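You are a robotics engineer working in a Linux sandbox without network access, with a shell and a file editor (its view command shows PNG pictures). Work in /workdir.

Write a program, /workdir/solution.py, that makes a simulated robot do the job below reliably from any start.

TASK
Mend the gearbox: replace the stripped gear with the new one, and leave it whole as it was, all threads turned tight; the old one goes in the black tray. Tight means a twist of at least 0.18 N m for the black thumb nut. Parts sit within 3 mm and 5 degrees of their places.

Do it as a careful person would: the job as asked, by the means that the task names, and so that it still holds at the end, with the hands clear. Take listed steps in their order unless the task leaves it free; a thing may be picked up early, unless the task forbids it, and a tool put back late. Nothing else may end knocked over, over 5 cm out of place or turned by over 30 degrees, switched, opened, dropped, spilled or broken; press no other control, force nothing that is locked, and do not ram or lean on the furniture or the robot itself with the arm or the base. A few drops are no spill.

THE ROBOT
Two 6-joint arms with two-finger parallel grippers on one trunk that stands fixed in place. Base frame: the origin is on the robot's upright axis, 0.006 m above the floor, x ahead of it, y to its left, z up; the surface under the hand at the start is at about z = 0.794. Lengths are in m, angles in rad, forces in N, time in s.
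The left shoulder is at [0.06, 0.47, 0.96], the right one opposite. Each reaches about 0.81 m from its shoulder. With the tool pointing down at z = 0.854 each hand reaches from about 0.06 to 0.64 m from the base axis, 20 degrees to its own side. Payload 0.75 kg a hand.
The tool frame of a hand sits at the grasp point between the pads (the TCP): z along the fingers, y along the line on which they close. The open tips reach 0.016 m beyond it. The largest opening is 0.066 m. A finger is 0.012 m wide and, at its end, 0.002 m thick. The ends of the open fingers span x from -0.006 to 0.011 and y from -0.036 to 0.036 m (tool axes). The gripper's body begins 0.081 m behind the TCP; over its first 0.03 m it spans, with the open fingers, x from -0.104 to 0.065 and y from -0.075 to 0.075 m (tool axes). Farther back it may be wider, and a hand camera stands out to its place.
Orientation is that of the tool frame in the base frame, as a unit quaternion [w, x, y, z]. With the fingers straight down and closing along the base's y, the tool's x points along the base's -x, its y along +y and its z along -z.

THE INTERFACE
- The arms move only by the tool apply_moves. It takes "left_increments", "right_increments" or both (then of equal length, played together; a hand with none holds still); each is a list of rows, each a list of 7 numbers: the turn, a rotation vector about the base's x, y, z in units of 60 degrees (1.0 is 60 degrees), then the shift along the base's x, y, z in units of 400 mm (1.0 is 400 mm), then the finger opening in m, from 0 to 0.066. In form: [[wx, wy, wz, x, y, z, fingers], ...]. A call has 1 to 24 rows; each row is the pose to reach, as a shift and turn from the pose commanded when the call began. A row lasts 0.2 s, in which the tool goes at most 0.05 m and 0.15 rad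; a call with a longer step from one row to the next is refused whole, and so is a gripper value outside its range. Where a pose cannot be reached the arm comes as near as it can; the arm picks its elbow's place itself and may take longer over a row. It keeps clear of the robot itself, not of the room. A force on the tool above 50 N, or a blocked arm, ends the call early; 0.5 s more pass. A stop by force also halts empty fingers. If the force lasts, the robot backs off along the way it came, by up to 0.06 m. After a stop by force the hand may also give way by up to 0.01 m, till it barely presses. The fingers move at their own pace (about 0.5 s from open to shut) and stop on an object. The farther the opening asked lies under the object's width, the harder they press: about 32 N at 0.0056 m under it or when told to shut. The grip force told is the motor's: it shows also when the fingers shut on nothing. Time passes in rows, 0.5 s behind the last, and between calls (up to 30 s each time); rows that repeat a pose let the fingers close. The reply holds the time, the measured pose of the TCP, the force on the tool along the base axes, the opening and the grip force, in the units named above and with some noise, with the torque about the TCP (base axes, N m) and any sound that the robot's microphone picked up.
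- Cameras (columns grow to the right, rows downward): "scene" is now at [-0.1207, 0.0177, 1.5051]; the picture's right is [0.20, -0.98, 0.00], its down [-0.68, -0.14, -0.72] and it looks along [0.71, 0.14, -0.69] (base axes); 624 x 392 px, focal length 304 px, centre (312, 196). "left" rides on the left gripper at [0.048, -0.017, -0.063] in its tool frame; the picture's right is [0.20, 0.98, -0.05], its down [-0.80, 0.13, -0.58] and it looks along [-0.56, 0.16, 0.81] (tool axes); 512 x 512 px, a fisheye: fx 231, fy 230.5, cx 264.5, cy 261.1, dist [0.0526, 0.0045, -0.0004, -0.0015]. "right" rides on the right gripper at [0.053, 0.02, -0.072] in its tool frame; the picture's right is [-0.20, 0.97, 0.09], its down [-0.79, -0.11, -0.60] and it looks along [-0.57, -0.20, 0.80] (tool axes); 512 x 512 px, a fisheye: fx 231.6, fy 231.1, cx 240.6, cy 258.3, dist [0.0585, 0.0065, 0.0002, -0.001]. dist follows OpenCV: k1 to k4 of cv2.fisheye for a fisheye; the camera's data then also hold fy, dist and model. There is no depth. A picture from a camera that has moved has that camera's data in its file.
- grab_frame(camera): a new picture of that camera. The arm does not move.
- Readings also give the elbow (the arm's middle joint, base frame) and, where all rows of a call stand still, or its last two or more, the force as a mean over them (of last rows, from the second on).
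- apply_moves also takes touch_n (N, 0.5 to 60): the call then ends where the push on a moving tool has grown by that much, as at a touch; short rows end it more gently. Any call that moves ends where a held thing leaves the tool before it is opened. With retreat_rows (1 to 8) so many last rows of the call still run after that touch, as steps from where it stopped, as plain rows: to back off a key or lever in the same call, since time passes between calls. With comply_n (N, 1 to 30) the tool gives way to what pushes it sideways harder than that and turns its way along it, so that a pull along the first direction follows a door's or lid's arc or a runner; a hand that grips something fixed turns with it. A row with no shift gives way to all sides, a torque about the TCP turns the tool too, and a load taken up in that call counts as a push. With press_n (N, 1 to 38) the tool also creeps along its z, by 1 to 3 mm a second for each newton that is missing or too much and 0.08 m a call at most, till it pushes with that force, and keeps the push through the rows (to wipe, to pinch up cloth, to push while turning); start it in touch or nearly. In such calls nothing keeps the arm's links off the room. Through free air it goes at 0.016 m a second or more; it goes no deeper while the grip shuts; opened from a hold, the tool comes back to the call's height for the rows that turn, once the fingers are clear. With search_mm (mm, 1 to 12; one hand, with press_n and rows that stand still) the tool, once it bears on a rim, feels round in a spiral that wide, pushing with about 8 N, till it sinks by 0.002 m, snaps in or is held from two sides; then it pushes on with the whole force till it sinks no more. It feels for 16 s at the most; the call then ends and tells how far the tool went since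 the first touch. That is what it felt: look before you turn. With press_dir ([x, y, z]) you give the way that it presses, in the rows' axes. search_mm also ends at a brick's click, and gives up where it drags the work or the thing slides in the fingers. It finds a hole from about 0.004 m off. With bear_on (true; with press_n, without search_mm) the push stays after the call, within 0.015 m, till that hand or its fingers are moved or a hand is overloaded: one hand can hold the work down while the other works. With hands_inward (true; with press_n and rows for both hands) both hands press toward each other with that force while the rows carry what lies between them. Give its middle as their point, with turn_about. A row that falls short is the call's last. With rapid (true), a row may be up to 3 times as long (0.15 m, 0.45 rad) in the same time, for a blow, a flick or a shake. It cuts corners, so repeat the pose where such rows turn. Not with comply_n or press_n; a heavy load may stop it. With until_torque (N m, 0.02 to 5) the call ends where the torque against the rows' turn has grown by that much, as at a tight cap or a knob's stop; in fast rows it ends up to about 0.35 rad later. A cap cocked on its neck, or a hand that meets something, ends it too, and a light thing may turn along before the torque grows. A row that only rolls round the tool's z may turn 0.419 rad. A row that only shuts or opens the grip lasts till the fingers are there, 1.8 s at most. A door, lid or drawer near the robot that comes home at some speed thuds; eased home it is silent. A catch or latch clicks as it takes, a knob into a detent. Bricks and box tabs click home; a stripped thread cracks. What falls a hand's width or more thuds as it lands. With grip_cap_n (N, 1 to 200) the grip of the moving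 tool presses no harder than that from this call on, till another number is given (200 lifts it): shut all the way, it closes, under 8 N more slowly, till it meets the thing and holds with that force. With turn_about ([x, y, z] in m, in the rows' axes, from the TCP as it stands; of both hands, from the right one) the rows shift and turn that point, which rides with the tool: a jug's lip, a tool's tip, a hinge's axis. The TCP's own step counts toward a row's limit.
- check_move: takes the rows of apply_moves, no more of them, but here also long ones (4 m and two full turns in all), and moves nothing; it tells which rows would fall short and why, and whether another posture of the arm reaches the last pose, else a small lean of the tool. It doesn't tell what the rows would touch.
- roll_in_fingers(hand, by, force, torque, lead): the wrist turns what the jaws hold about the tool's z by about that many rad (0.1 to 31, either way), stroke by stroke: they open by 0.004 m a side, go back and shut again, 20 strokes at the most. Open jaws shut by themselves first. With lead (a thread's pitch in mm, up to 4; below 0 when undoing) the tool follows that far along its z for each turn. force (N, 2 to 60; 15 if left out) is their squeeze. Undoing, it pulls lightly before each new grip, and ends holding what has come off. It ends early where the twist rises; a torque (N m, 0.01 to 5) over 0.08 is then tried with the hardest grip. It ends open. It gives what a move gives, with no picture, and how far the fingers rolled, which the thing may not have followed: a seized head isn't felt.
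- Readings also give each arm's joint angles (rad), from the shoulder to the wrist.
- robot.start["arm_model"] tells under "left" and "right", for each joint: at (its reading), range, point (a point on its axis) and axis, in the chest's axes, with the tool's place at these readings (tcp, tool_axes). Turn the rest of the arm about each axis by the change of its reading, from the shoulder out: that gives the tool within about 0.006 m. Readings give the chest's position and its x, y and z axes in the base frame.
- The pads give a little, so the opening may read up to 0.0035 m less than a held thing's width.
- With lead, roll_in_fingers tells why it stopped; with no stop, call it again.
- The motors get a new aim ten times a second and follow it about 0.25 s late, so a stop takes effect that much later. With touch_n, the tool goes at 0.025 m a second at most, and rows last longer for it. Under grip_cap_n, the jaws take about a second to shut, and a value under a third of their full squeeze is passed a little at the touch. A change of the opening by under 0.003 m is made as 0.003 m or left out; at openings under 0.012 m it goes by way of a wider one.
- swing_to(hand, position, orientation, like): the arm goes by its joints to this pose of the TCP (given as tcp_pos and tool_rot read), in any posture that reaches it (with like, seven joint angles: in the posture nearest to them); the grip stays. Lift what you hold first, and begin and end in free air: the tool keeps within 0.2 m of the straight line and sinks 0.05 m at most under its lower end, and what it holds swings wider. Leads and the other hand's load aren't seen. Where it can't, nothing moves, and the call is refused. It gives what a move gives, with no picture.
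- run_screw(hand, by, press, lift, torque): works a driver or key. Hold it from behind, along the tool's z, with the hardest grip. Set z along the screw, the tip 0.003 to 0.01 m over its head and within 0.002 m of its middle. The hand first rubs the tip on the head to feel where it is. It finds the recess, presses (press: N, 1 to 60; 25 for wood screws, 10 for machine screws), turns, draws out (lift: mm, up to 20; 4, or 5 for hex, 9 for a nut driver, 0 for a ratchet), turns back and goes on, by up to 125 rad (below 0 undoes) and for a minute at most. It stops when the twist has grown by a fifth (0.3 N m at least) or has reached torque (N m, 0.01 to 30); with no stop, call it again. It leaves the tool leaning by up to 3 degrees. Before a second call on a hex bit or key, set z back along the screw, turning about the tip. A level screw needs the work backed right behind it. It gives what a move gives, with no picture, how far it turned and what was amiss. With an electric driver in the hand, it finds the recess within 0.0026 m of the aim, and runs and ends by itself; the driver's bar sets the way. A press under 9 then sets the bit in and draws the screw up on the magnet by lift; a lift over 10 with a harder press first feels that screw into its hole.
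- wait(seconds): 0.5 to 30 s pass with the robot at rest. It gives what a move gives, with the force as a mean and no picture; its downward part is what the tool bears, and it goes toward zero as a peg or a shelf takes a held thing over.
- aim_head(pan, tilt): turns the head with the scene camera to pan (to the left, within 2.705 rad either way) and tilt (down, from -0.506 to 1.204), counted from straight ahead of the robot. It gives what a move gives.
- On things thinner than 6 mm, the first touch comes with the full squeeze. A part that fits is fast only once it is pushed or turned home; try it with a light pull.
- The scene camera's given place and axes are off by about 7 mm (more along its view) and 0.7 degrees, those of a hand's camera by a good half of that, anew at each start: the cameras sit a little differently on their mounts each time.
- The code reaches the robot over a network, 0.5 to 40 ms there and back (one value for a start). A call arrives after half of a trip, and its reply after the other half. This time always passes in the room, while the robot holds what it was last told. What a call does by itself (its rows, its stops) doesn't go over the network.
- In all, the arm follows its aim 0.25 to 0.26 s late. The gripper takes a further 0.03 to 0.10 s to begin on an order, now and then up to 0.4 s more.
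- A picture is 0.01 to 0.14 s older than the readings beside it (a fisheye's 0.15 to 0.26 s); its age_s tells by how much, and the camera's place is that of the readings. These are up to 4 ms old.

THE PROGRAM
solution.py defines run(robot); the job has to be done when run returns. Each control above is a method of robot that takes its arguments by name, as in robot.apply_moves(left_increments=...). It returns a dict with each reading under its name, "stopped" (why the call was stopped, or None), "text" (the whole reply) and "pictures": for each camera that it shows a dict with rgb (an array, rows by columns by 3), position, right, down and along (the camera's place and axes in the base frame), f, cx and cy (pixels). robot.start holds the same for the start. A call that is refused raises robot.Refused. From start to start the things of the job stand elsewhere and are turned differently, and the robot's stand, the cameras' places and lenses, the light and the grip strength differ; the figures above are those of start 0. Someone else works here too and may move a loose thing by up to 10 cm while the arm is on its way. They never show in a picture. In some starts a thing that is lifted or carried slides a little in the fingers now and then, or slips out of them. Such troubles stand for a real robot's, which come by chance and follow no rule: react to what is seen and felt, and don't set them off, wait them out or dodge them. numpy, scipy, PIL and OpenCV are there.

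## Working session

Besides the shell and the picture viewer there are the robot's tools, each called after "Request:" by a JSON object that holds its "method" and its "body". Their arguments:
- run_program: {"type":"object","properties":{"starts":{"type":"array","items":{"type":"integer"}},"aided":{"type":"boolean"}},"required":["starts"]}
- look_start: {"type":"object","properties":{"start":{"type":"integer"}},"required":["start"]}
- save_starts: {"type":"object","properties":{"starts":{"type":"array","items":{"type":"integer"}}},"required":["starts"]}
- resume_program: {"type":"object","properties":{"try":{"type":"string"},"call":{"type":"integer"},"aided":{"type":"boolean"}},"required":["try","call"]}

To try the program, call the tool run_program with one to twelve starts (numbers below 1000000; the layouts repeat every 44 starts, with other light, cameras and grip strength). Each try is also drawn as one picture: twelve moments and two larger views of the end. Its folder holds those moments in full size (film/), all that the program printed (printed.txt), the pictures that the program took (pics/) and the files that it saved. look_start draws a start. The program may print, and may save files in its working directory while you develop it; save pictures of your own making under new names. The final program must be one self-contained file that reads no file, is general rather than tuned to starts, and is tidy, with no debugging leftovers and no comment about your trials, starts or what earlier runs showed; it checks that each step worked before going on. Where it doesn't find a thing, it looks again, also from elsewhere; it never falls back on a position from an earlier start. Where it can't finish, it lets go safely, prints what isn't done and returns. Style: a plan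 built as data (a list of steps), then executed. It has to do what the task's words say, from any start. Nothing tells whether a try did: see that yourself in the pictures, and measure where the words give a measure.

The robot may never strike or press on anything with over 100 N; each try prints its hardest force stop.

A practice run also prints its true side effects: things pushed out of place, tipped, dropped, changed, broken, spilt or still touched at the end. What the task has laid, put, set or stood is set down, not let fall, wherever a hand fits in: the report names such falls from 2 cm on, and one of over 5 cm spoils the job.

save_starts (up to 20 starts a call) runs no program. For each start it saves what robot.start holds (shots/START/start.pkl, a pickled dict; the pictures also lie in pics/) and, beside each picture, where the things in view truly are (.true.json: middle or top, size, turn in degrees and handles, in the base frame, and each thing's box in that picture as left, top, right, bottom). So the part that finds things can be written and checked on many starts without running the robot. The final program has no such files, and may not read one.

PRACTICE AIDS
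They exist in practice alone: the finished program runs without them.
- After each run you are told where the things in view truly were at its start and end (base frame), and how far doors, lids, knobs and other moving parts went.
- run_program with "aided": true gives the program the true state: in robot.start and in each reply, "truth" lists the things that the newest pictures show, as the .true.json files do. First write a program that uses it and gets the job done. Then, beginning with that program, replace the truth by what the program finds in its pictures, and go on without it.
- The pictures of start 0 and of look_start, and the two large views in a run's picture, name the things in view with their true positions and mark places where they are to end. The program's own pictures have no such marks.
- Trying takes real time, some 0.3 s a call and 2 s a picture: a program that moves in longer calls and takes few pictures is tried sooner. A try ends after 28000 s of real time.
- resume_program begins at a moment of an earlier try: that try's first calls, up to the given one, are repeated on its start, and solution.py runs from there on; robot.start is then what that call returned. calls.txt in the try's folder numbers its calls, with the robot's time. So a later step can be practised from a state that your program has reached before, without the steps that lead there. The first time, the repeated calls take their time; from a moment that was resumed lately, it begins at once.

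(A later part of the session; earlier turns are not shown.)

```bash
cd /workdir && cat src/i_job.py src/h_plan.py src/z_plan.py
```

```text
# ---------------------------------------------------------------- getting about and looking

CROSSING = 0.115  # the TCP's height over the table at which hand and load clear the gearbox
LYING = np.array([5 * MM, 5 * MM, 1.5 * MM, 0.005, 0.005, 0.08])  # how far a part may be off: on the table,
HELD = np.array([2 * MM, 0.3 * MM, 2 * MM, 0.012, 0.04, 0.012])  # in the fingers,
PIVOTING = HELD * [0.3, 1, 0.2, 1, 1, 1]  # in the fingers if it is long and held by one end,
THREADED = np.array([0.4 * MM, 0.4 * MM, 3 * MM, 0.01, 0.01, 1e-4])  # and on a stud or shaft
TOOTHED = 0.01  # the least ripple that teeth make in a picture
WIDER = (16, 10, 6, 3, 2)  # pixels within which the edges of a part that has shifted are sought


class Scout:
    """Moves the hands about and finds things with the cameras."""

    def __init__(self, robot):
        self.robot, self.world = robot, World(robot)
        self.planner = self.home = None
        self.tracked = False  # whether the last picture showed the gearbox where it should be

    def raised(self, pose):
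        return shifted(pose, UP * max(self.world.table + CROSSING - pose[2, 3], 0))

    def rise(self, arm):
        if arm.pose[2, 3] < self.world.table + CROSSING - 5 * MM:
            arm.go(self.raised(arm.pose), pace=0.02)

    def withdraw(self, busy=None):
        """Brings the arms to rest, save a busy one."""
        for arm in self.world.arms:
            if arm is not busy:
                self.rise(arm)
                arm.rest()

    def travel(self, arm, goal):
        """Goes up, across and down to goal, with the other arm at rest; the hand turns where it has room."""
        self.withdraw(arm)
        middle = arm.shoulder + 0.85 * (self.world.box[:3, 3] - arm.shoulder)

        def carried(pose, place):
            turn = bearing(place - arm.shoulder) - bearing(pose[:3, 3] - arm.shoulder)
            return frame(rot(UP * turn) @ pose[:3, :3], (*place[:2], pose[2, 3]))

        end = self.raised(goal)
        arm.unfold(shifted(carried(end, middle), 0.04 * UP))
        self.rise(arm)
        arm.play[:] = 0
        start = arm.pose
        places = np.array([(start[:3, 3] + end[:3, 3]) / 2, start[:3, 3], end[:3, 3], (*middle[:2], end[2, 3])])
        sweep = 0.13 * np.column_stack([np.cos(ALL_ROUND), np.sin(ALL_ROUND), 0 * ALL_ROUND]) + 0.08 * UP
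        place = places[np.minimum(self.planner.bench.room(places[:, None] + sweep).min(1), 0.02).argmax()]
        arm.go(carried(start, place), carried(end, place), end)
        if end[2, 3] > goal[2, 3] + MM:
            arm.go(goal, pace=0.02)

    def overview(self, pan):
        self.withdraw()
        self.robot.aim_head(pan=pan, tilt=0.95)
        return View(self.robot.grab_frame(camera="scene")["pictures"]["scene"])

    def view(self, target, distance, turn=0.0, lean=0.0, arm=None):
        """A hand picture of target, by default from the arm that gets there best; and that arm."""
        arms = [arm] if arm else self.world.arms
        views = {arm: self.planner.viewpoint(arm, target, distance, turn, lean) for arm in arms}
        arm = min(views, key=lambda arm: views[arm][0] + 2 * arm.resting)
        self.travel(arm, views[arm][1])
        return arm, arm.snap()

    def look(self, arm):
        shot = arm.snap()
        self.tracked = self.world.track(arm, shot)
        note("look", self.tracked, truth=self.world)
        return shot

    def refine(self, arm, shot, part, spread):
        """Takes a part's pose from a picture that shows it about where it is expected; gives how well it does."""
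        world, spread = self.world, np.r_[spread[:5], 1e-4 if part.round else spread[5]]
        share, pose = 0.0, None
        for wider, reaches, doubt, gain in ((spread, CLOSE, 1, 0), (spread, NEAR, 0.95, 0.04), (spread, WIDER, 0.97, 0.03),
                                            (3 * spread + np.repeat([MM, 0], 3), WIDER, 0.75, 0.12)):
            if share < doubt:
                other = world.locate(arm, [shot], part, [world.pose(part)], wider, reaches)
                if other[0] > share + gain:
                    share, pose = other
        if share > GOOD:
            world.assign(part, part.holder, pose)
        return share

    def on_seat(self, arm, shot, part):
        """How well a picture shows a part anywhere along its shaft, stud or guide, and its pose there."""
        guesses = [shifted(self.world.seat(part), UP * height) for height in np.arange(0, part.free + MM, 3.5 * MM)]
        return self.world.locate(arm, [shot], part, guesses, np.maximum(part.slack or 0, THREADED), enough=1.1)

    def spot(self, arm, shot, part, least=SURE):
        """Seeks a lying part in a picture, round where it is thought to be; False if it is not there."""
        world = self.world
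        guesses = world.guesses(arm, shot, part, np.r_[part.local[:2, 3], world.table + 2 * MM])
        if part in (world.cover, world.rod):
            guesses = [pose for guess in guesses for pose in turned(guess, (0, np.pi))]
        share, pose = world.locate(arm, [shot], part, guesses, LYING * [1, 1, 3, 1, 1, 1],
                                   WIDER if part in world.trays else (8, 5, 3, 2))
        found = share > least and abs(pose[2, 3] - world.table) < 0.015
        if found:
            world.assign(part, None, shifted(pose, UP * (world.table - pose[2, 3]) * (part in world.trays)))
        return found

    def glimpse(self, arm, shot, part):
        """Finds a lying part in a picture, where it is expected or else nearby; False if it is not there."""
        last = part.local
        share = self.refine(arm, shot, part, LYING)
        flat = last[2, 2] > 0.99 and last[2, 3] < self.world.table + 0.01
        seen = share > 0.85 or flat and self.spot(arm, shot, part, max(SURE, share + 0.1)) or share > GOOD
        if part.round:
            part.local = frame(last[:3, :3], part.local[:3, 3])
        elif part in self.world.trays:
            part.local = level((*part.local[:2, 3], self.world.table), yaw_of(part.local))
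        return seen

    def haunts(self, part, arm=None):
        """Where to look for a part, and from which side: where it was, where overviews suggest, then all over."""
        world, last = self.world, self.world.pose(part)

        def within_reach(poses):
            return (pose for pose in poses if any(self.planner.viewpoint(one, pose[:3, 3], 0.19)[0] < AWKWARD
                                                  for one in ([arm] if arm else world.arms)))

        for turn in (0, 2.1, -2.1):
            yield last, turn
        for pan in (0, -0.5, 0.5):
            for guess in within_reach(world.suggest(self.overview(pan), part)[:3]):
                yield guess, 4 * pan
        places = [level((x, y, world.table)) for x in (0.33, 0.52) for y in np.linspace(-0.6, 0.6, 7)]
        for place in within_reach(sorted([world.box, *places], key=lambda pose: norm((pose - last)[:2, 3]))):
            yield place, 0

    def seek_box(self, arm=None):
        """Finds the gearbox; gives the arm and the picture that showed it."""
        world = self.world
        for pose, turn in self.haunts(world.case, arm):
            world.state[[0, 1, 3]] = *pose[:2, 3], yaw_of(pose)
            seeker, shot = self.view(pose[:3, 3] + 0.04 * UP, 0.21, turn, 0.15, arm)
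            if seeker.bracket is seeker.told:
                seeker.calibrate([seeker.first, shot])
            if world.track(seeker, shot, search=True):
                return seeker, shot
        raise Failure("the gearbox is nowhere to be seen")

    def seek_tray(self, tray, arm=None):
        """Finds a tray; gives the arm and the picture that showed it. Given an arm, it keeps to that one."""
        for pose, turn in self.haunts(tray, arm):
            tray.local = level((*pose[:2, 3], self.world.table), yaw_of(pose))
            seeker, shot = self.view(tray.local[:3, 3], 0.19, turn, arm=arm)
            if self.spot(seeker, shot, tray):
                note("found", tray.name, tray.local[:3, 3] * 1000)
                return seeker, shot
            if arm and turn < 0:
                raise Mishap(f"the {tray.name} is not where it was")
        raise Failure(f"the {tray.name} is nowhere to be seen")

    def inspect(self, part, guesses):
        """Looks from three sides at what seems to be a part; gives its pose, or None if it is something else."""
        arm, shots = None, []
        for turn, lean in ((-1.6, 0), (0, 0.5), (1.6, 0)):
            arm, shot = self.view(apply(guesses[0], part.waist), 0.15, turn, lean, arm)
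            shots.append(shot)
        share, pose = self.world.locate(arm, shots, part, guesses, TUMBLED, (12, 8, 5, 3, 2), 1.1)
        note("inspect", part.name, share, pose[:3, 3] * 1000, np.degrees(np.arccos(pose[2, 2])))
        return pose if share > SURE and self.world.vacant(part, pose) else None

    def seek(self, part):
        """Finds a loose part, however it lies."""
        world, refuted = self.world, []
        for place, turn in self.haunts(part):
            part.lay(level((*place[:2, 3], world.table)))
            arm, shot = self.view(part.local[:3, 3], 0.19, turn)
            for guesses in world.rummage(arm, shot, part, place[:3, 3])[:3]:
                if all(norm((guesses[0] - other)[:3, 3]) > 0.01 for other in refuted[-3:]):
                    pose = self.inspect(part, guesses)
                    if pose is not None:
                        return part.lay(pose)
                    refuted.append(guesses[0])
        raise Failure(f"the {part.name} is nowhere to be seen")

    def rolled(self, rod):
        """How far the lying rod has rolled, told by the side on which its teeth are."""
        world, sides, top = self.world, [], []
        target = apply(rod.local, (-0.028, 0, 0.005))
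        arm = world.nearest(target)
        for side in (1, -1):
            turn = wrap(yaw_of(rod.local) - side * np.pi / 2 - bearing(target - arm.shoulder))
            shot = self.view(target, 0.115, turn, arm=arm)[1]
            self.refine(arm, shot, rod, LYING)
            sides.append(max(world.ripple(arm, shot, side * y, z) for y in (5, 6) for z in (3, 6, 9)))
            top.append(min(world.ripple(arm, shot, y, 11) for y in (-1, 1)))
        note("ripple", *sides, *top)
        if max(top) > TOOTHED:
            return np.pi / 2
        return -np.pi / 2 if max(sides) < TOOTHED else np.pi * np.argmax(sides)

    def calibrate(self, arm):
        """Learns an arm's errors from pictures of the gearbox from several sides."""
        world, shots = self.world, [arm.first, self.seek_box(arm)[1]]
        for distance, turn, lean in ((0.17, -1.7, 0.1), (0.17, 1.7, 0.1), (0.16, 0, 0.5), (0.14, 0, 0)):
            shots.append(self.view(world.box[:3, 3] + 0.04 * UP, distance, turn, lean, arm)[1])
            if len(shots) < 5:
                arm.calibrate(shots)
            self.tracked = world.track(arm, shots[-1])
            note("track", self.tracked, truth=world)
        note("offsets", arm.offset * 1000, arm.bend * 1000)

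    def survey(self):
        """Maps the bench, calibrates both arms and finds the gearbox, the trays and the new gear."""
        world = self.world
        for pan in (0, -0.4, 0.4):
            view = self.overview(pan)
            for part in (world.case, *world.trays):
                guesses = world.suggest(view, part)
                if not guesses:
                    break
                if part is world.case:
                    world.state[[0, 1, 3]] = *guesses[0][:2, 3], yaw_of(guesses[0])
                else:
                    part.local = guesses[0]
            else:
                break
        else:
            raise Failure(f"the {part.name} is nowhere to be seen")
        self.planner, rough = Planner(world, Bench(view, world)), world.box[:3, 3]
        for arm in sorted(world.arms, key=lambda arm: norm(arm.shoulder - rough)):
            self.calibrate(arm)
        if norm(world.box[:3, 3] - rough) < 0.05:
            self.planner.bench.shift(world.box[:3, 3] - rough)
        self.home = world.box
        for tray in sorted(world.trays, key=lambda tray: norm(tray.local[:3, 3] - arm.shoulder)):
            sight = self.seek_tray(tray)
            if tray is world.spares:
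                world.new.local = shifted(tray.local, 4 * MM * UP)
                if not self.spot(*sight, world.new):
                    self.seek(world.new)


# ---------------------------------------------------------------- choosing grips and places

TIP = 16 * MM  # from the TCP to the fingertips
AJAR = 14 * MM  # how much wider than a part the jaws open
AWKWARD = 10.0  # the cost of a pose at one of its limits
REACH = (0.54, 0.595)  # from shoulder to wrist: with ease, and at most
LEANS = (0, -0.1, 0.1, -0.2, 0.2, -0.3, 0.3, -0.4, 0.4, -0.5, 0.5)
STOOPS = (0, -0.2, 0.2, -0.5, 0.5, -0.7, 0.7)  # leans for a toppled part
ALL_ROUND = np.arange(24) * np.pi / 12
LENGTHWISE = np.add.outer([0, np.pi], [0, -0.25, 0.25, -0.5, 0.5]).ravel()

# Poses that a part might take, what it may touch there, and whether it lies among the gearbox's pieces.
Stands = namedtuple("Stands", "poses costs ignore cramped", defaults=[False])
Choice = namedtuple("Choice", "cost arm grip source target")


def ramp(value, easy, limit):
    """A cost that grows from nothing at easy to AWKWARD at limit."""
    return AWKWARD * np.maximum((value - easy) / (limit - easy), 0) ** 3


def turned(pose, yaws):
    return np.array([pose @ level((0, 0, 0), yaw) for yaw in yaws])


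def spread_out(poses, points):
    """The points in each of the poses."""
    return points @ poses[:, :3, :3].transpose(0, 2, 1) + poses[:, None, :3, 3]


def way_up(tool):
    """The steepest way up that runs along the pads."""
    return unit(UP - tool[:3, 1] * tool[2, 1])


def hand_points(arm, opening):
    """Points that bound the hand, in tool axes: fingers, body and camera."""
    sections = [(-4, 11, 2, 16), (-10, 15, 12, -7), (-17, 21, 22, -29), (-30, 40, 26, -50)]
    points = [(x, side * (opening / MM / 2 + y), z) for *xs, y, z in sections for x in xs for side in (1, -1)]
    points += [(x, y, -81) for x in (-104, -20, 65) for y in np.linspace(-75, 75, 5)]
    points += [arm.mount[:3, 3] / MM + (x, y, 8) for x in (-15, 20) for y in (-20, 20)]
    return np.array(points) * MM


def elbow_places(arm, wrists):
    """Places of the elbow for places of the wrist, both counted from the shoulder."""
    rise = unit(UP - unit(wrists) * unit(wrists)[:, 2:])
    return wrists / 2 + rise * np.sqrt(np.maximum(arm.link_length ** 2 - norm(wrists / 2) ** 2, 0))[:, None]


class Planner:
    """Chooses the arm, the grip and the place for a part."""

    def __init__(self, world, bench):
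        self.world, self.bench = world, bench

    def best(self, arm, stands, grip=np.eye(4), opening=WIDE):
        """The cost and pose of the stand that the arm serves best with this grip."""
        tools = stands.poses @ grip
        wrists = tools[:, :3, 3] - arm.hand_length * tools[:, :3, 2] - arm.shoulder
        elbows = elbow_places(arm, wrists)
        hinges = np.cross(unit(wrists - elbows), tools[:, :3, 2])
        rolls = np.arccos((unit(hinges) * tools[:, :3, 1]).sum(1).clip(-1, 1))
        costs = stands.costs + ramp(norm(wrists + 0.02 * UP), *REACH) + ramp(rolls, 2.3, 2.85) + 0.05 * rolls
        costs += ramp((hinges * unit(np.cross(UP, wrists))).sum(1), 0.4, 0.1)  # a straight wrist would flip
        few = np.argsort(costs)[:300]
        points = spread_out(tools[few], hand_points(arm, opening))
        forearms = arm.shoulder + np.linspace(elbows[few], wrists[few], 6, axis=1)[:, 1:]
        costs = costs[few] + ramp(self.world.room(points, stands.ignore).min(1), 0.025, 0.002)
        costs += ramp(points[:, 16:, 2].min(1) - self.world.table, 0.02, 0.004)
        costs += ramp(self.bench.room(points).min(1), 0.04, -0.004)
        costs += ramp(self.bench.room(forearms, high=True).min(1).clip(0.038), 0.08, 0.03)
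        if stands.cramped:
            costs += ramp(self.world.nooks(points).min(1), 0.012, -0.002)
        return costs.min(), stands.poses[few[costs.argmin()]]

    def opening(self, part):
        return min(part.width * self.world.size + AJAR, WIDE)

    def grip(self, part, turn=0.0, lean=0.0):
        """The tool's pose in a part's axes. A nut lies on the wrist's axis, the rest in the middle of the pads."""
        pad = np.array([0 if part in self.world.nuts else 2.5 * MM, 0, TIP])
        size, leaning = self.world.size, frame(rot((0, lean, 0)))
        if part.upset and part.round:
            height = apply(part.local, part.waist * size)[2] - part.lowest(part.local, size)
            above = pointing_down(UP * max(9 * MM - height, 0), turn) @ leaning @ frame(None, UP * 5 * MM - pad)
            return frame(rot((0, -part.upset, 0)), part.waist * size) @ above
        return pointing_down(part.grip * size + UP * abs(lean) * 4 * MM, turn) @ leaning @ frame(None, -pad)

    def choose(self, part, targets):
        """The best way to take a part from where it is to one of the targets."""
        sources, best, toppled = self.present(part), None, part.upset and part.round
        steepest = 2 if toppled else 0.42 if self.world in (*sources.ignore, *targets.ignore) else 0.7
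        for lean in STOOPS if toppled else LEANS[:1] if part in self.world.nuts else LEANS:
            for arm in self.world.arms:
                for turn in (0,) if part.round and not toppled else (0, np.pi):
                    grip = self.grip(part, turn, lean)
                    cost, source = self.best(arm, sources, grip, self.opening(part))
                    cost += ramp(abs(lean), -0.2, steepest)
                    cost += 0.5 * turn * (part is self.world.rod)  # the fingers would hide its long end
                    if best is None or cost < best.cost:
                        more, target = self.best(arm, targets, grip, self.opening(part))
                        if best is None or cost + more < best.cost:
                            best = Choice(cost + more, arm, grip, source, target)
        return best

    def righting(self, part):
        """The best way to take up a toppled part and to let go of it nearer upright."""
        stands, ways = self.aside(part), []
        outward = stands.poses[:, :3, 3] - self.world.nearest(part.local[:3, 3]).shoulder
        costs = stands.costs + 3 * np.cos(bearing(outward) - bearing(stands.poses[:, :3, 0])) ** 2 * part.round
        for by in (1.4, 1.2, 0.9, 0.5) if part.round else (0.9,):
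            tilt = max(part.upset - by, 0) * part.round
            tipped = frame(rot((0, tilt, 0) if part.round else (-np.sign(part.upset) * by, 0, 0)))
            tipped[2, 3] = -part.lowest(tipped, self.world.size)
            choice = self.choose(part, Stands(stands.poses @ tipped, costs, stands.ignore))
            ways.append((choice.cost + 30 * max(tilt, 0.3), choice))
        return min(ways, key=lambda way: way[0])[1]

    def present(self, part):
        """A part where it is."""
        world, pose = self.world, self.world.pose(part)
        if part.holder is world:
            return self.seat(part, frame(world.box[:3, :3], pose[:3, 3]) if part.round else pose)
        around = [tray for tray in world.trays if outside(apply(inv(tray.local), pose[:3, 3]), tray.half) < 0]
        cramped = bool(world.over_box(apply(pose, rim(part.half))))
        poses = turned(pose, ALL_ROUND if part.round and tilt_of(pose) < 0.31 else [0])
        return Stands(poses, 0.0, (part, *around, *[world] * cramped), cramped)

    def seat(self, part, pose=None):
        """A part in the gearbox. The jaws close across it, clear of the other shafts."""
        yaws = ALL_ROUND if part in self.world.nuts else LENGTHWISE if part.round else np.zeros(1)
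        costs = 0.0 if part in self.world.nuts else 4 * np.sin(yaws) ** 2
        return Stands(turned(self.world.seat(part) if pose is None else pose, yaws), costs, (part, self.world))

    def tray(self, part):
        """A part on the floor of the black tray."""
        places = np.array([(x, y, 4) for x in (-10, 0, 10) for y in (-10, 0, 10)]) * MM
        poses = np.concatenate([turned(self.world.bin.local @ level(place), ALL_ROUND) for place in places])
        return Stands(poses, np.repeat(100 * norm(places[:, :2]), len(ALL_ROUND)), (part, self.world.bin))

    def aside(self, part, taker=None):
        """A part on the bare table near the gearbox, if need be where another arm can take it."""
        world, steps = self.world, np.arange(-0.32, 0.33, 0.0125)
        places = world.box[:3, 3] + [(x, y, 0) for x in steps for y in steps]
        places = places[np.minimum(self.bench.inside(places), world.room(places, (part,))) > part.half.min()]
        if not len(places):
            raise Failure(f"there is no room on the table for the {part.name}")
        poses = np.tile(turned(np.eye(4), ALL_ROUND), (len(places), 1, 1))
        poses[:, :3, 3] = places = np.repeat(places, len(ALL_ROUND), 0)
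        points = spread_out(poses, rim(part.half * world.size))
        costs = ramp(self.bench.inside(points).min(1), 0.035, -0.004) + 8 * norm(places - world.box[:3, 3])
        costs += ramp(world.room(points, (part,)).min(1), 0.045, 0.008)
        if taker:
            costs += 60 * np.maximum(norm((places - taker.shoulder)[:, :2]) - 0.52, 0)
        return Stands(poses, costs - costs.min(), (part,))

    def stretch(self, poses):
        """The cost of reaching both nuts, with the gearbox in each of these poses."""
        world = self.world
        nuts = spread_out(poses, np.array([nut.seat[:3, 3] for nut in world.nuts]) * world.size)
        spans = [norm(nuts + UP * (0.04 + arm.hand_length) - arm.shoulder) for arm in world.arms]
        return ramp(np.min(spans, 0), *REACH).sum(1)

    def slid(self, home, working):
        """The gearbox slid back home or, while working, to a place near it where the arms reach its nuts."""
        world, steps = self.world, np.arange(-10, 11) * 0.01
        origin = level((*home[:2, 3], world.table), yaw_of(home))
        moves = np.array([(x, y, 0, 0, 0, yaw) for x in steps for y in steps for yaw in np.linspace(-0.3, 0.3, 5)])
        poses = np.array([moved(origin, move) for move in moves])
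        points = spread_out(poses, rim(np.array([0.096, 0.042]) * world.size) + [0.006, 0, 0])
        costs = 40 * norm((poses - world.box)[:, :2, 3]) + 4 * abs(moves[:, 5])
        costs += ramp(world.room(points, (world,)).min(1), 0.02, 0)
        if working:
            costs += self.stretch(poses) + ramp(self.bench.inside(points).min(1), 0.02, -0.015)
        else:
            costs += ramp(norm(moves[:, :2]), 0.012, 0.03) + ramp(abs(moves[:, 5]), 0, 0.3)
        return Stands(poses, costs - costs.min(), (world,))

    def book(self):
        """Keeps a place on the table for each part that is laid aside, the most demanding first."""
        world = self.world
        for part in (world.cover, *world.nuts, world.rod, world.green):
            if part.holder is not world:
                continue
            choice = self.choose(part, self.aside(part))
            part.booked = choice.target
            note("booked", part.name, choice.arm.side, round(choice.cost, 1), choice.target[:3, 3] * 1000)

    def viewpoint(self, arm, target, distance, turn=0.0, lean=0.0):
        """The cost and tool pose of a view of target from above, with the wrist near this turn and lean."""
        eye, out = arm.mount[:3, 3], unit((target - arm.shoulder) * [1, 1, 0])
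        aside = np.cross(out, UP)
        options = [(far, twist, tip) for far in (0, 0.03, 0.06) for twist in wrap(ALL_ROUND)
                   for tip in np.arange(-0.4, 0.8, 0.1)]
        tools = []
        for far, twist, tip in options:
            tool = frame(rot(aside * tip) @ rot(UP * (bearing(out) + twist)) @ DOWN)
            tools.append(shifted(tool, target - apply(tool, eye + (distance + far) * unit([0.025, 0, TIP] - eye))))
        tools, (far, twist, tip) = np.array(tools), np.transpose(options)
        costs = 20 * far + (twist - turn) ** 2 + 15 * (tip - lean) ** 2
        costs += ramp(tools[:, 2, 3] - min(self.world.table + 0.11, target[2] + distance - 0.08), 0.015, 0)
        return self.best(arm, Stands(tools, costs, ()))


# ---------------------------------------------------------------- the plan

Step = namedtuple("Step", "words skill part", defaults=[None])

PLAN = [
    Step("look over the bench", Job.survey),
    Step("unscrew", Job.unscrew, "first nut"),
    Step("unscrew", Job.unscrew, "second nut"),
    Step("take off", Job.take_out, "cover"),
    Step("take out", Job.take_out, "rod"),
    Step("take out", Job.take_out, "green gear"),
    Step("discard", Job.discard, "stripped gear"),
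    Step("put in", Job.put_in, "new gear"),
    Step("put back", Job.put_in, "green gear"),
    Step("put back", Job.put_in, "rod"),
    Step("align", Job.align, "rod"),
    Step("put back", Job.put_in, "cover"),
    Step("screw on", Job.screw_on, "first nut"),
    Step("screw on", Job.screw_on, "second nut"),
    Step("leave the gearbox where it stood", Job.slide_home),
    Step("align", Job.align, "rod"),
    Step("take the hands away", Job.withdraw),
]
ATTEMPTS = 6


def describe(step):
    return f"{step.words} the {step.part}" if step.part else step.words


def perform(job, step):
    """Does one step; after a mishap it looks at things anew and tries again."""
    parts = [part for part in job.world.parts if part.name == step.part]
    for attempt in range(ATTEMPTS):
        try:
            if attempt:
                job.recover(parts)
            return step.skill(job, *parts)
        except (Mishap, job.robot.Refused) as mishap:
            print(f"{describe(step)}: {mishap}")
            note("MISHAP", mishap)
    raise Failure(f"it went wrong {ATTEMPTS} times")


def run(robot):
    job = Job(robot)
    for index, step in enumerate(PLAN):
        try:
            perform(job, step)
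        except Failure as failure:
            print(f"Stopped, because {failure}. Not done: {'; '.join(map(describe, PLAN[index:]))}.")
            with suppress(Failure, Mishap, robot.Refused):
                job.let_go()
                job.withdraw()
            return
    print("The gearbox is mended.")
```

```bash
cd /workdir && cat src/f_world.py src/g_bench.py src/d_models.py
```

```text
# ---------------------------------------------------------------- what is where

PLAY = np.repeat([0.4 * MM, 0.004], 3)  # how far a free hand strays from its calibrated pose
STRAIN = np.repeat([1.5 * MM, 0.02], 3)  # the same for a hand that touches the gearbox
SLIDE = np.array([3 * MM, 3 * MM, 0, 0.04])  # how far a touch may move the gearbox
SWING = 0.1  # how far a nut may take it round
ADRIFT = np.array([0.05, 0.05, 0, 1.5])  # how far it may be off when it is sought
CLOSE, NEAR, FAR = (3, 2, 2), (7, 4, 2, 2), (22, 14, 9, 5, 3, 2)  # pixels within which edges are sought, round by round
TUMBLED = np.array([4 * MM, 4 * MM, 5 * MM, 0.15, 0.15, 0.15])  # how far a guess at a fallen part may be off
RICH = 0.15  # how much an attitude is favoured for showing more edges
WORK_MIDDLE, WORK_RADIUS = (0.45, 0.0), 0.45  # the stretch of bench that the arms reach
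FAIR, GOOD, SURE = 0.42, 0.6, 0.7  # the share of an outline that shows a thing: where expected, nearby, anywhere
BULK = [(0, (89, 41), 13), (0, (76, 31), 66), (89, (13, 15), 46)]  # the gearbox as blocks: x, halves, top
BASE_PATCH = ("grey", (0, 0, 10), (89, 41))
CLOSED_PATCHES = [BASE_PATCH, ("red", (0, 0, 52), (76, 29)), *[("black", (*stud, 64), (12, 12)) for stud in STUDS]]
OPEN_PATCHES = [BASE_PATCH, ("blue", (*SHAFTS[0], 22), (20, 20))]


class Part:
    """A loose thing. Its holder is None on the table, the world in the gearbox, or an arm."""

    def __init__(self, name, solids, patches, height, seat=(0, 0, 0), free=0, grip=(0, 0, 0), width=0, slack=None):
        self.name, self.solids, self.patches = name, solids, patches
        self.half, self.height = np.array(patches[0][2]) * MM, height * MM
        self.round = self.half[0] == self.half[1]
        self.seat = level(np.array(seat) * MM)
        self.free = free * MM  # the lift that frees it from its seat
        self.grip, self.neck = np.array(grip) * MM, width * MM  # where the fingertips go, and how far apart
        self.slack = slack  # how loosely it sits in its seat
        self.holder, self.local = None, None
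        self.booked = None  # the place on the table that is kept for it
        self.upset = 0.0  # how far it has toppled: about its y if it is round, else about its x
        self.waist = solids[0].middle * UP
        self.corners = np.vstack([solid.ends[:, 0] for solid in solids] + [solid.ends[:, 1] for solid in solids])

    @property
    def width(self):
        """Its width between the fingers; once toppled, it is taken by its waist."""
        return 2 * self.half[1] if self.upset else self.neck

    def lay(self, pose):
        """Notes that it lies loose at this pose."""
        axis = pose[:3, 2 if self.round else 0]
        tilt = np.arccos(axis[2]) if self.round else -np.arcsin(axis[2])
        turn = rot(UP * bearing(axis)) @ rot((0, tilt * (abs(tilt) > 0.08), 0))
        if self.height < self.half[1] / 4 and tilt_of(pose) > 0.08:
            turn = pose[:3, :3]
        self.holder, self.local = None, frame(turn, apply(pose, self.waist) - turn @ self.waist)
        self.upset = tilt * (self.round and tilt > 0.3)

    def lowest(self, pose, size):
        return apply(pose, self.corners * size)[:, 2].min()

    def attitudes(self, pose):
        """Ways in which the part may lie, with its waist where that of pose is."""
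        if self.round:
            turns = [rot(UP * yaw) @ rot((0, tilt, 0)) for tilt in np.linspace(0, np.pi, 5)
                     for yaw in np.arange(10 if np.sin(tilt) > 0.1 else 1) * np.pi / 5]
        else:
            turns = [rot(UP * (yaw_of(pose) + flip)) @ rot((roll, pitch, 0))
                     for roll in (0, -0.4, 0.4) for pitch in (0, -0.3, 0.3) for flip in (0, np.pi)]
        return [frame(turn, apply(pose, self.waist) - turn @ self.waist) for turn in turns]


def gear_part(name, paint, pinion, seat):
    patches = [(paint, (0, 0, 6), (20, 20)), ("hole", (0, 0, 18), (2.3, 2.3))]
    return Part(name, gear(pinion, paint), patches, 18, seat, 46 - seat[2], (0, 0, 9), 2 * pinion)


class World:
    """The gearbox's pose and size and the arms' errors, estimated together, and where the parts are."""

    def __init__(self, robot):
        self.state = np.r_[0.4, 0.0, 0.8, 0.0, 1.0, np.zeros(36)]
        self.covariance = np.diag(np.r_[0.02, 0.02, 0.015, 0.1, 0.05, np.zeros(36)] ** 2)
        self.slots = {}
        for side, first in (("left", 5), ("right", 23)):
            arm = Arm(robot, side, self.state[first:first + 18])
            self.slots[arm] = np.arange(first, first + 18)
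            offsets = np.linalg.inv(np.eye(6) / 0.06 ** 2 + arm.jacobian[:3].T @ arm.jacobian[:3] / 0.006 ** 2)
            self.covariance[first:first + 12, first:first + 12] = block_diag(
                offsets, np.diag(np.repeat([0.6 * MM, 0.008], 3) ** 2))
        self.arms = list(self.slots)
        self.nuts = [Part(f"{name} nut", NUT, [("black", (0, 0, 11), (12.5, 12.5))], 14, (*stud, 52), 7, (0, 0, 5.5), 25)
                     for name, stud in zip(("first", "second"), STUDS)]
        self.cover = Part("cover", COVER, [("red", (0, 0, 5), (76, 29))], 5, (0, 0, 47), 12, (0, 0, -2.5), 58,
                          [0.7 * MM, 0.7 * MM, 0.1 * MM, 0.002, 0.002, 0.01])
        self.rod = Part("rod", ROD, [("orange", (-3, 0, 9), (46, 5)), ("black", (43, 0, 9), (3, 5))], 11,
                        (55.5, -9.3, 35), 11, (27, 0, 3), 10, [3 * MM, 0.5 * MM, 0.2 * MM, 0.01, 0.01, 0.02])
        self.green = gear_part("green gear", "green", 9.95, (*SHAFTS[2], 28))
        self.old = gear_part("stripped gear", "ivory", 7.9, (*SHAFTS[1], 21))
        self.new = gear_part("new gear", "ivory", 7.9, (*SHAFTS[1], 21))
        self.bin = Part("black tray", BLACK_TRAY, [("charcoal", (0, 0, 18), (48.5, 48.4))], 23)
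        self.spares = Part("white tray", WHITE_TRAY, [("white", (0, 0, 7), (48.5, 48.4))], 10)
        self.case = Part("gearbox", BODY, CLOSED_PATCHES, 52, grip=(0, 0, 43), width=58)
        for part in (self.case, *self.nuts, self.cover, self.rod, self.green, self.old):
            part.holder, part.local = self, part.seat
        self.trays = [self.bin, self.spares]
        self.parts = [*self.nuts, self.cover, self.rod, self.green, self.old, self.new]

    @property
    def box(self):
        return level(self.state[:3], self.state[3])

    @property
    def table(self):
        return self.state[2]

    @property
    def size(self):
        return self.state[4]

    def nearest(self, position):
        return min(self.arms, key=lambda arm: norm(arm.shoulder - position))

    def scale(self, part):
        return 1.0 if part in self.trays else self.size

    def seat(self, part):
        return self.box @ sized(part.seat, self.size)

    def pose(self, part):
        if part.holder is self:
            return self.box @ sized(part.local, self.size)
        return part.holder.pose @ part.local if part.holder else part.local

    def assign(self, part, holder, pose=None):
        """Notes what holds a part, and its pose if that is new."""
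        pose = self.pose(part) if pose is None else pose
        if holder is self:
            pose = sized(inv(self.box) @ pose, 1 / self.size)
        elif holder:
            pose = inv(holder.pose) @ pose
        part.holder, part.local = holder, pose

    def room(self, points, ignore=()):
        """How far points are from the gearbox and from the things on the table."""
        blocks = [(part.local, part.half * self.scale(part) / self.size, part.height) for part in self.parts + self.trays
                  if part.holder is None and part.local is not None and part not in ignore]
        blocks += [(part.booked, part.half, 0) for part in self.parts if part.booked is not None and part not in ignore]
        if self not in ignore:
            blocks += [(self.box @ level((x * MM * self.size, 0, 0)), np.array(half) * MM, top * MM)
                       for x, half, top in BULK]
        room = np.full(points.shape[:-1], 1.0)
        for pose, half, top in blocks:
            local = apply(inv(pose), points)
            room = np.minimum(room, np.maximum(outside(local, half * self.size), local[..., 2] - top * self.size))
        return room

    def nooks(self, points):
        """How far points are from the single pieces of the gearbox."""
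        room = np.full(points.shape[:-1], 1.0)
        for part in [part for part in (self.case, *self.parts) if part.holder is self]:
            local = apply(inv(self.pose(part)), points) / self.size
            for solid in part.solids:
                room = np.minimum(room, (local @ solid.planes[:, :3].T + solid.planes[:, 3]).max(-1))
        return room

    def suggest(self, view, part):
        """Poses, best first, at which an overview seems to show a part."""
        pieces = [(part.solids, np.eye(4))]
        if part is self.case:
            pieces += [(p.solids, p.local) for p in (self.cover, self.rod) if p.holder is self]
        guesses = likely_poses(view, view.pose, self.patches(part), np.r_[WORK_MIDDLE, self.table], WORK_RADIUS,
                               self.scale(part))
        guesses = [guess for guess in guesses if self.vacant(part, guess)]
        ranked = []
        for rank, guess in enumerate(guesses[:6]):
            for flip in (0, np.pi)[:len(pieces)]:
                def pose(x, origin=guess @ level((0, 0, 0), flip)):
                    return origin @ level((x[0], x[1], 0), x[2])

                def scene(x):
                    whole = scaled(inv(view.pose) @ pose(x), self.scale(part) + x[3])
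                    return [(view, [(solids, whole @ local) for solids, local in pieces], len(pieces))]

                fit = Fit(scene, [0.01, 0.01, 0.15, 0.04], (9, 7, 5, 3, 2) if part is self.case else (5, 3, 2))
                remote = max(norm((guess - self.box)[:2, 3]) - 0.25, 0)
                ranked.append((fit.share - 0.15 * np.sqrt(rank) - remote, pose(fit.x)))
                note("suggest", part.name, rank, fit.count, fit.share, pose(fit.x)[:2, 3] * 1000, ranked[-1][0])
        return [pose for _, pose in sorted(ranked, key=lambda pair: -pair[0])]

    def patches(self, part):
        return OPEN_PATCHES if part is self.case and self.cover.holder is not self else part.patches

    def vacant(self, part, pose):
        """Whether no other thing that could be taken for this part is known to be at pose."""
        if part is self.case:
            return True
        if part in self.trays:
            return self.room(pose[:3, 3], (part, *self.parts)) > 0.03
        return all(norm((self.pose(other) - pose)[:3, 3]) > 1.4 * part.half[1] for other in self.parts
                   if other is not part and other.patches == part.patches and other.local is not None)

    def loosen(self, spread=SLIDE, pivot=None):
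        """Allows for the gearbox having moved, and for its having swung round a pivot."""
        self.covariance[:4, :4] += np.diag(spread ** 2)
        if pivot is not None:
            swing = SWING * np.r_[np.cross(UP, self.state[:3] - pivot), 1]
            self.covariance[:4, :4] += np.outer(swing, swing)

    def fit_box(self, arm, shot, reaches, guess=None):
        """Fits the gearbox and the arm's errors to a hand picture, without taking the result over."""
        known, before = np.r_[:5, self.slots[arm]], self.state.copy()
        whiten = np.linalg.inv(np.linalg.cholesky(self.covariance[np.ix_(known, known)]))
        gain = self.covariance[:, known] @ whiten.T
        matched = [p for p in self.parts if p.holder is self and p not in self.nuts]
        loose = [p for p in matched if p.slack]
        matched = loose if self.cover in matched else matched
        others = [p for p in self.parts if p.holder in (self, arm) and p not in matched]

        def scene(x):
            self.state[:] = before + gain @ x[:len(known)]
            eye = inv(arm.pose_at(shot.angles) @ arm.mount)
            moves = dict(zip(loose, map(nudge, x[len(known):].reshape(-1, 6))))
            things = [(BODY, scaled(eye @ self.box, self.size))]
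            things += [(p.solids, scaled(eye @ self.pose(p) @ moves.get(p, np.eye(4)), self.size))
                       for p in matched + others]
            things += fingers(arm.mount, shot.opening)
            self.state[:] = before
            return [(shot.view, things, 1 + len(matched))]

        spread = np.concatenate([np.ones(len(known)), *[p.slack for p in loose]])
        start = np.zeros(len(spread))
        if guess is not None:
            start[:len(known)] = whiten[:, :4] @ gap(guess, self.box)[[0, 1, 2, 5]]
        fit = Fit(scene, spread, reaches, start)
        fit.gain, fit.surprise = gain, norm(fit.x[:len(known)])
        note("box", arm.side, reaches[0], fit.count, round(fit.share, 2), round(fit.surprise, 1), (gain @ fit.x[:len(known)])[:5] * 1000, fit=fit)
        return fit

    def track(self, arm, shot, play=PLAY, search=False):
        """Updates all that a hand picture of the gearbox tells; False if it does not show it there."""
        slots = self.slots[arm]
        arm.play[:] = self.covariance[slots[12:]] = self.covariance[:, slots[12:]] = 0
        self.covariance[slots, slots] += np.r_[np.full(6, 2e-4), np.zeros(6), play] ** 2
        before = self.covariance.copy()
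        self.loosen(ADRIFT * search)
        fits = [self.fit_box(arm, shot, NEAR)]
        if search:
            guesses = self.guesses(arm, shot, self.case, self.box[:3, 3])[:1]
            guesses += [guess @ level((0, 0, 0), np.pi) for guess in guesses]
            fits += [self.fit_box(arm, shot, FAR, guess) for guess in guesses]
        elif fits[0].count > 60:
            sway = self.covariance[:4, 3] / np.sqrt(self.covariance[3, 3])
            for times in (0, 1, -1, 2, -2, 3, -3) if sway[3] > SWING else (0,):
                if fits[-1].share < 0.75:
                    guess = self.state[:4] + times * sway
                    fits.append(self.fit_box(arm, shot, FAR, level(guess[:3], guess[3])))
        fit = max(fits, key=lambda fit: fit.share - 0.005 * fit.surprise)
        if fit.share < (GOOD if search or fit.surprise > 4 else FAIR) or fit.surprise > 12 or search and fit.count < 100:
            self.covariance = before
            return False
        count = fit.gain.shape[1]
        self.state += fit.gain @ fit.x[:count]
        self.covariance -= fit.gain @ (np.eye(count) - fit.covariance[:count, :count]) @ fit.gain.T
        return True

    def screens(self, arm, shot, part):
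        """The things that may hide a part in a hand picture."""
        eye = inv(arm.pose_at(shot.angles) @ arm.mount)
        holders = [arm] if part is self.case else [arm, self]
        return [(p.solids, scaled(eye @ self.pose(p), self.size)) for p in (self.case, *self.parts)
                if p.holder in holders and p is not part] + fingers(arm.mount, shot.opening)

    def guesses(self, arm, shot, part, centre, radius=0.13):
        """Poses round centre, best first, at which a hand picture seems to show a part."""
        camera, screens = arm.pose_at(shot.angles) @ arm.mount, self.screens(arm, shot, part)

        def visible(pose):
            points = apply(inv(camera) @ pose, rim(part.half) + UP * part.height / 2)
            return np.mean(shot.view.shows(shot.view.project(points)) & ~hidden(screens, points)) > 0.6

        poses = likely_poses(shot.view, camera, self.patches(part), centre, radius, self.scale(part), screens,
                             1.2 if part in self.trays else 0.3)
        return [pose for pose in poses if self.vacant(part, pose) and visible(pose)]

    def locate(self, arm, shots, part, guesses, spread, reaches=NEAR, enough=0.88):
        """How well hand pictures show a part near the best of the guesses, and its pose there."""
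        sights = [(shot.view, inv(arm.pose_at(shot.angles) @ arm.mount), self.screens(arm, shot, part)) for shot in shots]
        tumbled, finds = spread is TUMBLED, [(0.0, 0.0, None)]
        spread = np.r_[spread, np.full(3 * len(shots) - 3, 0.5 * MM)]
        for guess in guesses:
            pivot = guess @ level(part.grip) if part.holder else level(apply(guess, part.waist))

            def pose(x, guess=guess, pivot=pivot):
                return pivot @ nudge(x) @ inv(pivot) @ guess

            def scene(x):
                strays = np.r_[0, 0, 0, x[6:]].reshape(-1, 3)
                return [(view, [(part.solids, scaled(eye @ shifted(pose(x), stray), self.scale(part))), *screens], 1)
                        for (view, eye, screens), stray in zip(sights, strays)]

            fit = Fit(scene, spread, reaches)
            note("part", part.name, fit.count, round(fit.share, 2), fit.x * 1000, fit=fit)
            share = fit.share + 0.1 * (part in (self.green, self.old, self.new))  # teeth blur their edges
            if part.holder is None:
                share -= 0.3 * np.mean([wrong_colour(view, things) for view, things, _ in scene(fit.x)])
            finds.append((share + RICH * np.log(fit.count + 1) * tumbled, share, pose(fit.x)))
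            if share > enough:
                break
        return max(finds, key=lambda find: find[0])[1:]

    def rummage(self, arm, shot, part, centre):
        """Where round centre a hand picture shows a part lying anyhow, best first; for each place, its likely poses."""
        eye, finds = (arm.pose_at(shot.angles) @ arm.mount)[:3, 3], []
        for height in (0.002, 0.025, 0.05):
            guesses = self.guesses(arm, shot, part, np.r_[centre[:2], self.table + height], 0.16)
            for guess in [g for g in guesses if height < 0.01 or self.over_box(g[:3, 3])][:4]:
                ray, poses = apply(guess, part.waist) - eye, part.attitudes(guess)
                drops = [part.lowest(pose, self.size) - guess[2, 3] for pose in poses]
                poses = [shifted(pose, -ray * drop / ray[2]) for pose, drop in zip(poses, drops)]
                finds.append((*self.locate(arm, [shot], part, poses, TUMBLED, (8, 5, 2), 1.1), poses))
        finds = sorted([find for find in finds if find[0] > FAIR], key=lambda find: -find[0])
        return [[guess for _, other, poses in finds if norm((other - pose)[:2, 3]) < 0.03 for guess in (other, *poses)]
                for share, pose, _ in finds if share > GOOD and self.vacant(part, pose)]

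    def over_box(self, points):
        """Whether any of these points is over the gearbox or close beside it."""
        return np.min(self.room(points * [1, 1, 0] + UP * self.table, self.parts + self.trays)) < 0.01

    def ripple(self, arm, shot, y, z):
        """How clearly a hand picture shows teeth along the line (y, z) at the rod's inner end."""
        x = np.arange(-44, -12, 0.4)
        points = np.column_stack([x, 0 * x + y, 0 * x + z]) * MM * self.size
        eye = inv(arm.pose_at(shot.angles) @ arm.mount)
        light = np.log(shot.view.sample(shot.view.project(apply(eye @ self.rod.local, points))[None])[0] + 12.0)
        waves = np.exp(2j * np.pi * x / np.linspace(2.9, 3.4, 6)[:, None]) * np.hanning(len(x))
        return norm(waves @ (light - light.mean(0))).max() / len(x)


class Bench:
    """A map of the bench from an overview: where its bare top is, and where something may stand."""

    CELL, HALF = 4 * MM, 0.6
    BULKY, TALL = 0.06, 0.27  # the half width from which a thing may be tall, and how tall

    def __init__(self, view, world):
        camera = view.pose
        self.eye = camera[:3, 3]
        self.points, rgb, seen = top_view(view, camera, world.box[:3, 3], self.HALF, self.CELL)
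        things = [(BODY, world.box)] + [(part.solids, world.pose(part)) for part in world.parts + world.trays
                                        if part.local is not None]
        things = [(solids, scaled(inv(camera) @ pose, world.size)) for solids, pose in things]
        known = hidden(things, apply(inv(camera), self.points.reshape(-1, 3))).reshape(seen.shape)
        known = ndimage.binary_dilation(known, iterations=3)
        r, g, b = np.moveaxis(np.log(cv2.medianBlur(rgb, 3) + 12.0), -1, 0)
        tone = np.dstack([1.5 * (r - g), g - b, 0.3 * g])
        tone -= np.median(tone[ndimage.binary_dilation(known, iterations=6) & ~known], 0)
        even = norm(ndimage.morphological_gradient(cv2.GaussianBlur(tone, (0, 0), 0.8), (3, 3, 1))) < 0.05
        glare = seen & ~known & even & (tone[..., 2] > 0.02)
        bare = ndimage.binary_opening(seen & ~known & (norm(tone) < 0.18), iterations=2)
        bare |= ndimage.binary_propagation(bare & glare, mask=ndimage.binary_opening(glare, iterations=2))
        mat = tone[..., 0] < min(0.55 * np.percentile(tone[seen, 0], 8), -0.4)
        mat = seen & ~known & ndimage.binary_closing(mat, iterations=2)
        bare |= known & (ndimage.distance_transform_edt(~bare) < ndimage.distance_transform_edt(~mat))
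        bare = ndimage.binary_opening(ndimage.binary_closing(bare, iterations=2), iterations=3)
        regions = ndimage.label(bare)[0]
        bare = regions == np.bincount(regions[known & bare], minlength=2)[1:].argmax() + 1
        clutter = ndimage.binary_opening(~(bare | mat | known), iterations=3)
        bare = ndimage.binary_fill_holes(bare) & ~clutter
        bare &= np.roll(bare, 4, 0)  # the front face looks like the top
        self.from_clutter, self.from_edge = self.depth(~clutter), self.depth(bare)
        self.from_bulk = self.depth(self.from_clutter > -self.BULKY) - self.BULKY

    def shift(self, by):
        self.eye, self.points = self.eye + by, self.points + by

    def depth(self, mask):
        return (ndimage.distance_transform_edt(mask) - ndimage.distance_transform_edt(~mask)) * self.CELL

    def lookup(self, grid, points):
        cells = np.clip(np.rint((points - self.points[0, 0]) / self.CELL).astype(int), 0, len(grid) - 1)
        return grid[cells[..., 0], cells[..., 1]]

    def inside(self, points):
        """How far points lie within the bare top."""
        return self.lookup(self.from_edge, points)

    def room(self, points, high=False):
        """How far points are from unknown things: those leave the top hidden both below and behind."""
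        rays, grid = points - self.eye, self.from_bulk if high else self.from_clutter
        behind = self.eye + rays * (self.points[0, 0, 2] - self.eye[2]) / rays[..., 2:]
        above = points[..., 2] - self.points[0, 0, 2] - self.TALL
        return np.max([self.lookup(grid, points), self.lookup(grid, behind), above], 0)


# ---------------------------------------------------------------- models (mm)

def finger(side, paint):
    """One finger, in tool axes, with its pad at y = 0."""
    blade = [(8.7, 0, 16), (-1, 0, 16), (8.7, 2.15, 16), (-1, 2, 16),
             (17.9, 21.6, -29.2), (21, 1.5, -29.2), (-17.2, 4.4, -29.2), (-15, 20, -29.2)]
    knuckle = [(x, y, z) for x, z in ((-17, -29), (18, -29), (27, -37), (30, -44), (26, -66), (-30, -66))
               for y in (4.5, 25)]
    flip = np.array([1, side, 1])
    return [Solid(blade * flip, paint), Solid(knuckle * flip)]


FINGERS = {side: finger(side, "black") for side in (1, -1)}


def fingers(mount, opening):
    """Both fingers as things in the axes of the hand's camera."""
    return [(FINGERS[side], inv(mount) @ frame(None, (0, side * opening / 2, 0))) for side in (1, -1)]


def mark(radius, z, paint):
    """A round face or bore, which hides nothing."""
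    return disc(0, 0, radius, z - 0.01, z, paint, False)


def gear(pinion, paint):
    """A wheel under a pinion."""
    return [disc(0, 0, 20.4, 0, 6, paint), disc(0, 0, pinion + 0.4, 6, 18, paint), mark(19.6, 6, "toothed"),
            mark(pinion - 0.4, 18, "toothed"), mark(2.05, 18, "hole"), mark(2.05, 0, "hole")]


def tray(height, paint):
    return [box(-48.2, 48.2, -48.2, 48.2, 0, height, paint)]


STUDS = [(-64, -19), (60, 19)]
SHAFTS = [(-38, 6), (-10, 6), (18, 6)]
BODY = [box(-89.5, 89.5, -41.5, 41.5, 9.29, 9.3, "grey"), box(-76.2, 76.2, -29.1, 29.1, 10.8, 13, "dark"),
        disc(66, -24, 4, 13, 47, "dark"), disc(-68, 23, 4, 13, 47, "dark"),
        box(-73, -55, -5, 17, 13, 45), box(41, 71, -17.3, -1.2, 13, 35),
        box(41, 71, -17.3, -15.3, 35, 39), box(41, 71, -3.2, -1.2, 35, 39),
        disc(-38, 6, 20.3, 14, 20, "blue"), disc(-38, 6, 8.3, 20, 32, "blue"),
        *[disc(x, y, 7, 13, 47, "dark") for x, y in STUDS], *[disc(x, y, 2.6, 47, 59) for x, y in STUDS],
        *[disc(x, y, 3.3, 13, 47.5) for x, y in SHAFTS[1:]]]
COVER = [box(-76, -34, -29, 29, 2.2, 5, "red"), box(13.6, 76, -29, 29, 2.2, 5, "red"),
         box(-34, 13.6, -29, -15.8, 2.2, 5, "red"), box(-34, 13.6, 15.8, 29, 2.2, 5, "red")]
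NUT = [disc(0, 0, 12.5, 4.7, 14, "black"), disc(0, 0, 7, 0, 4.7, "black"), mark(3.1, 14, "black"), mark(3.1, 0, "black")]
ROD = [box(-46.3, 40, -5, 5, 0, 10.7, "orange"), box(40, 46.3, -5, 5, 0, 10.7, "black")]
BLACK_TRAY, WHITE_TRAY = tray(23, "charcoal"), tray(10, "white")
```

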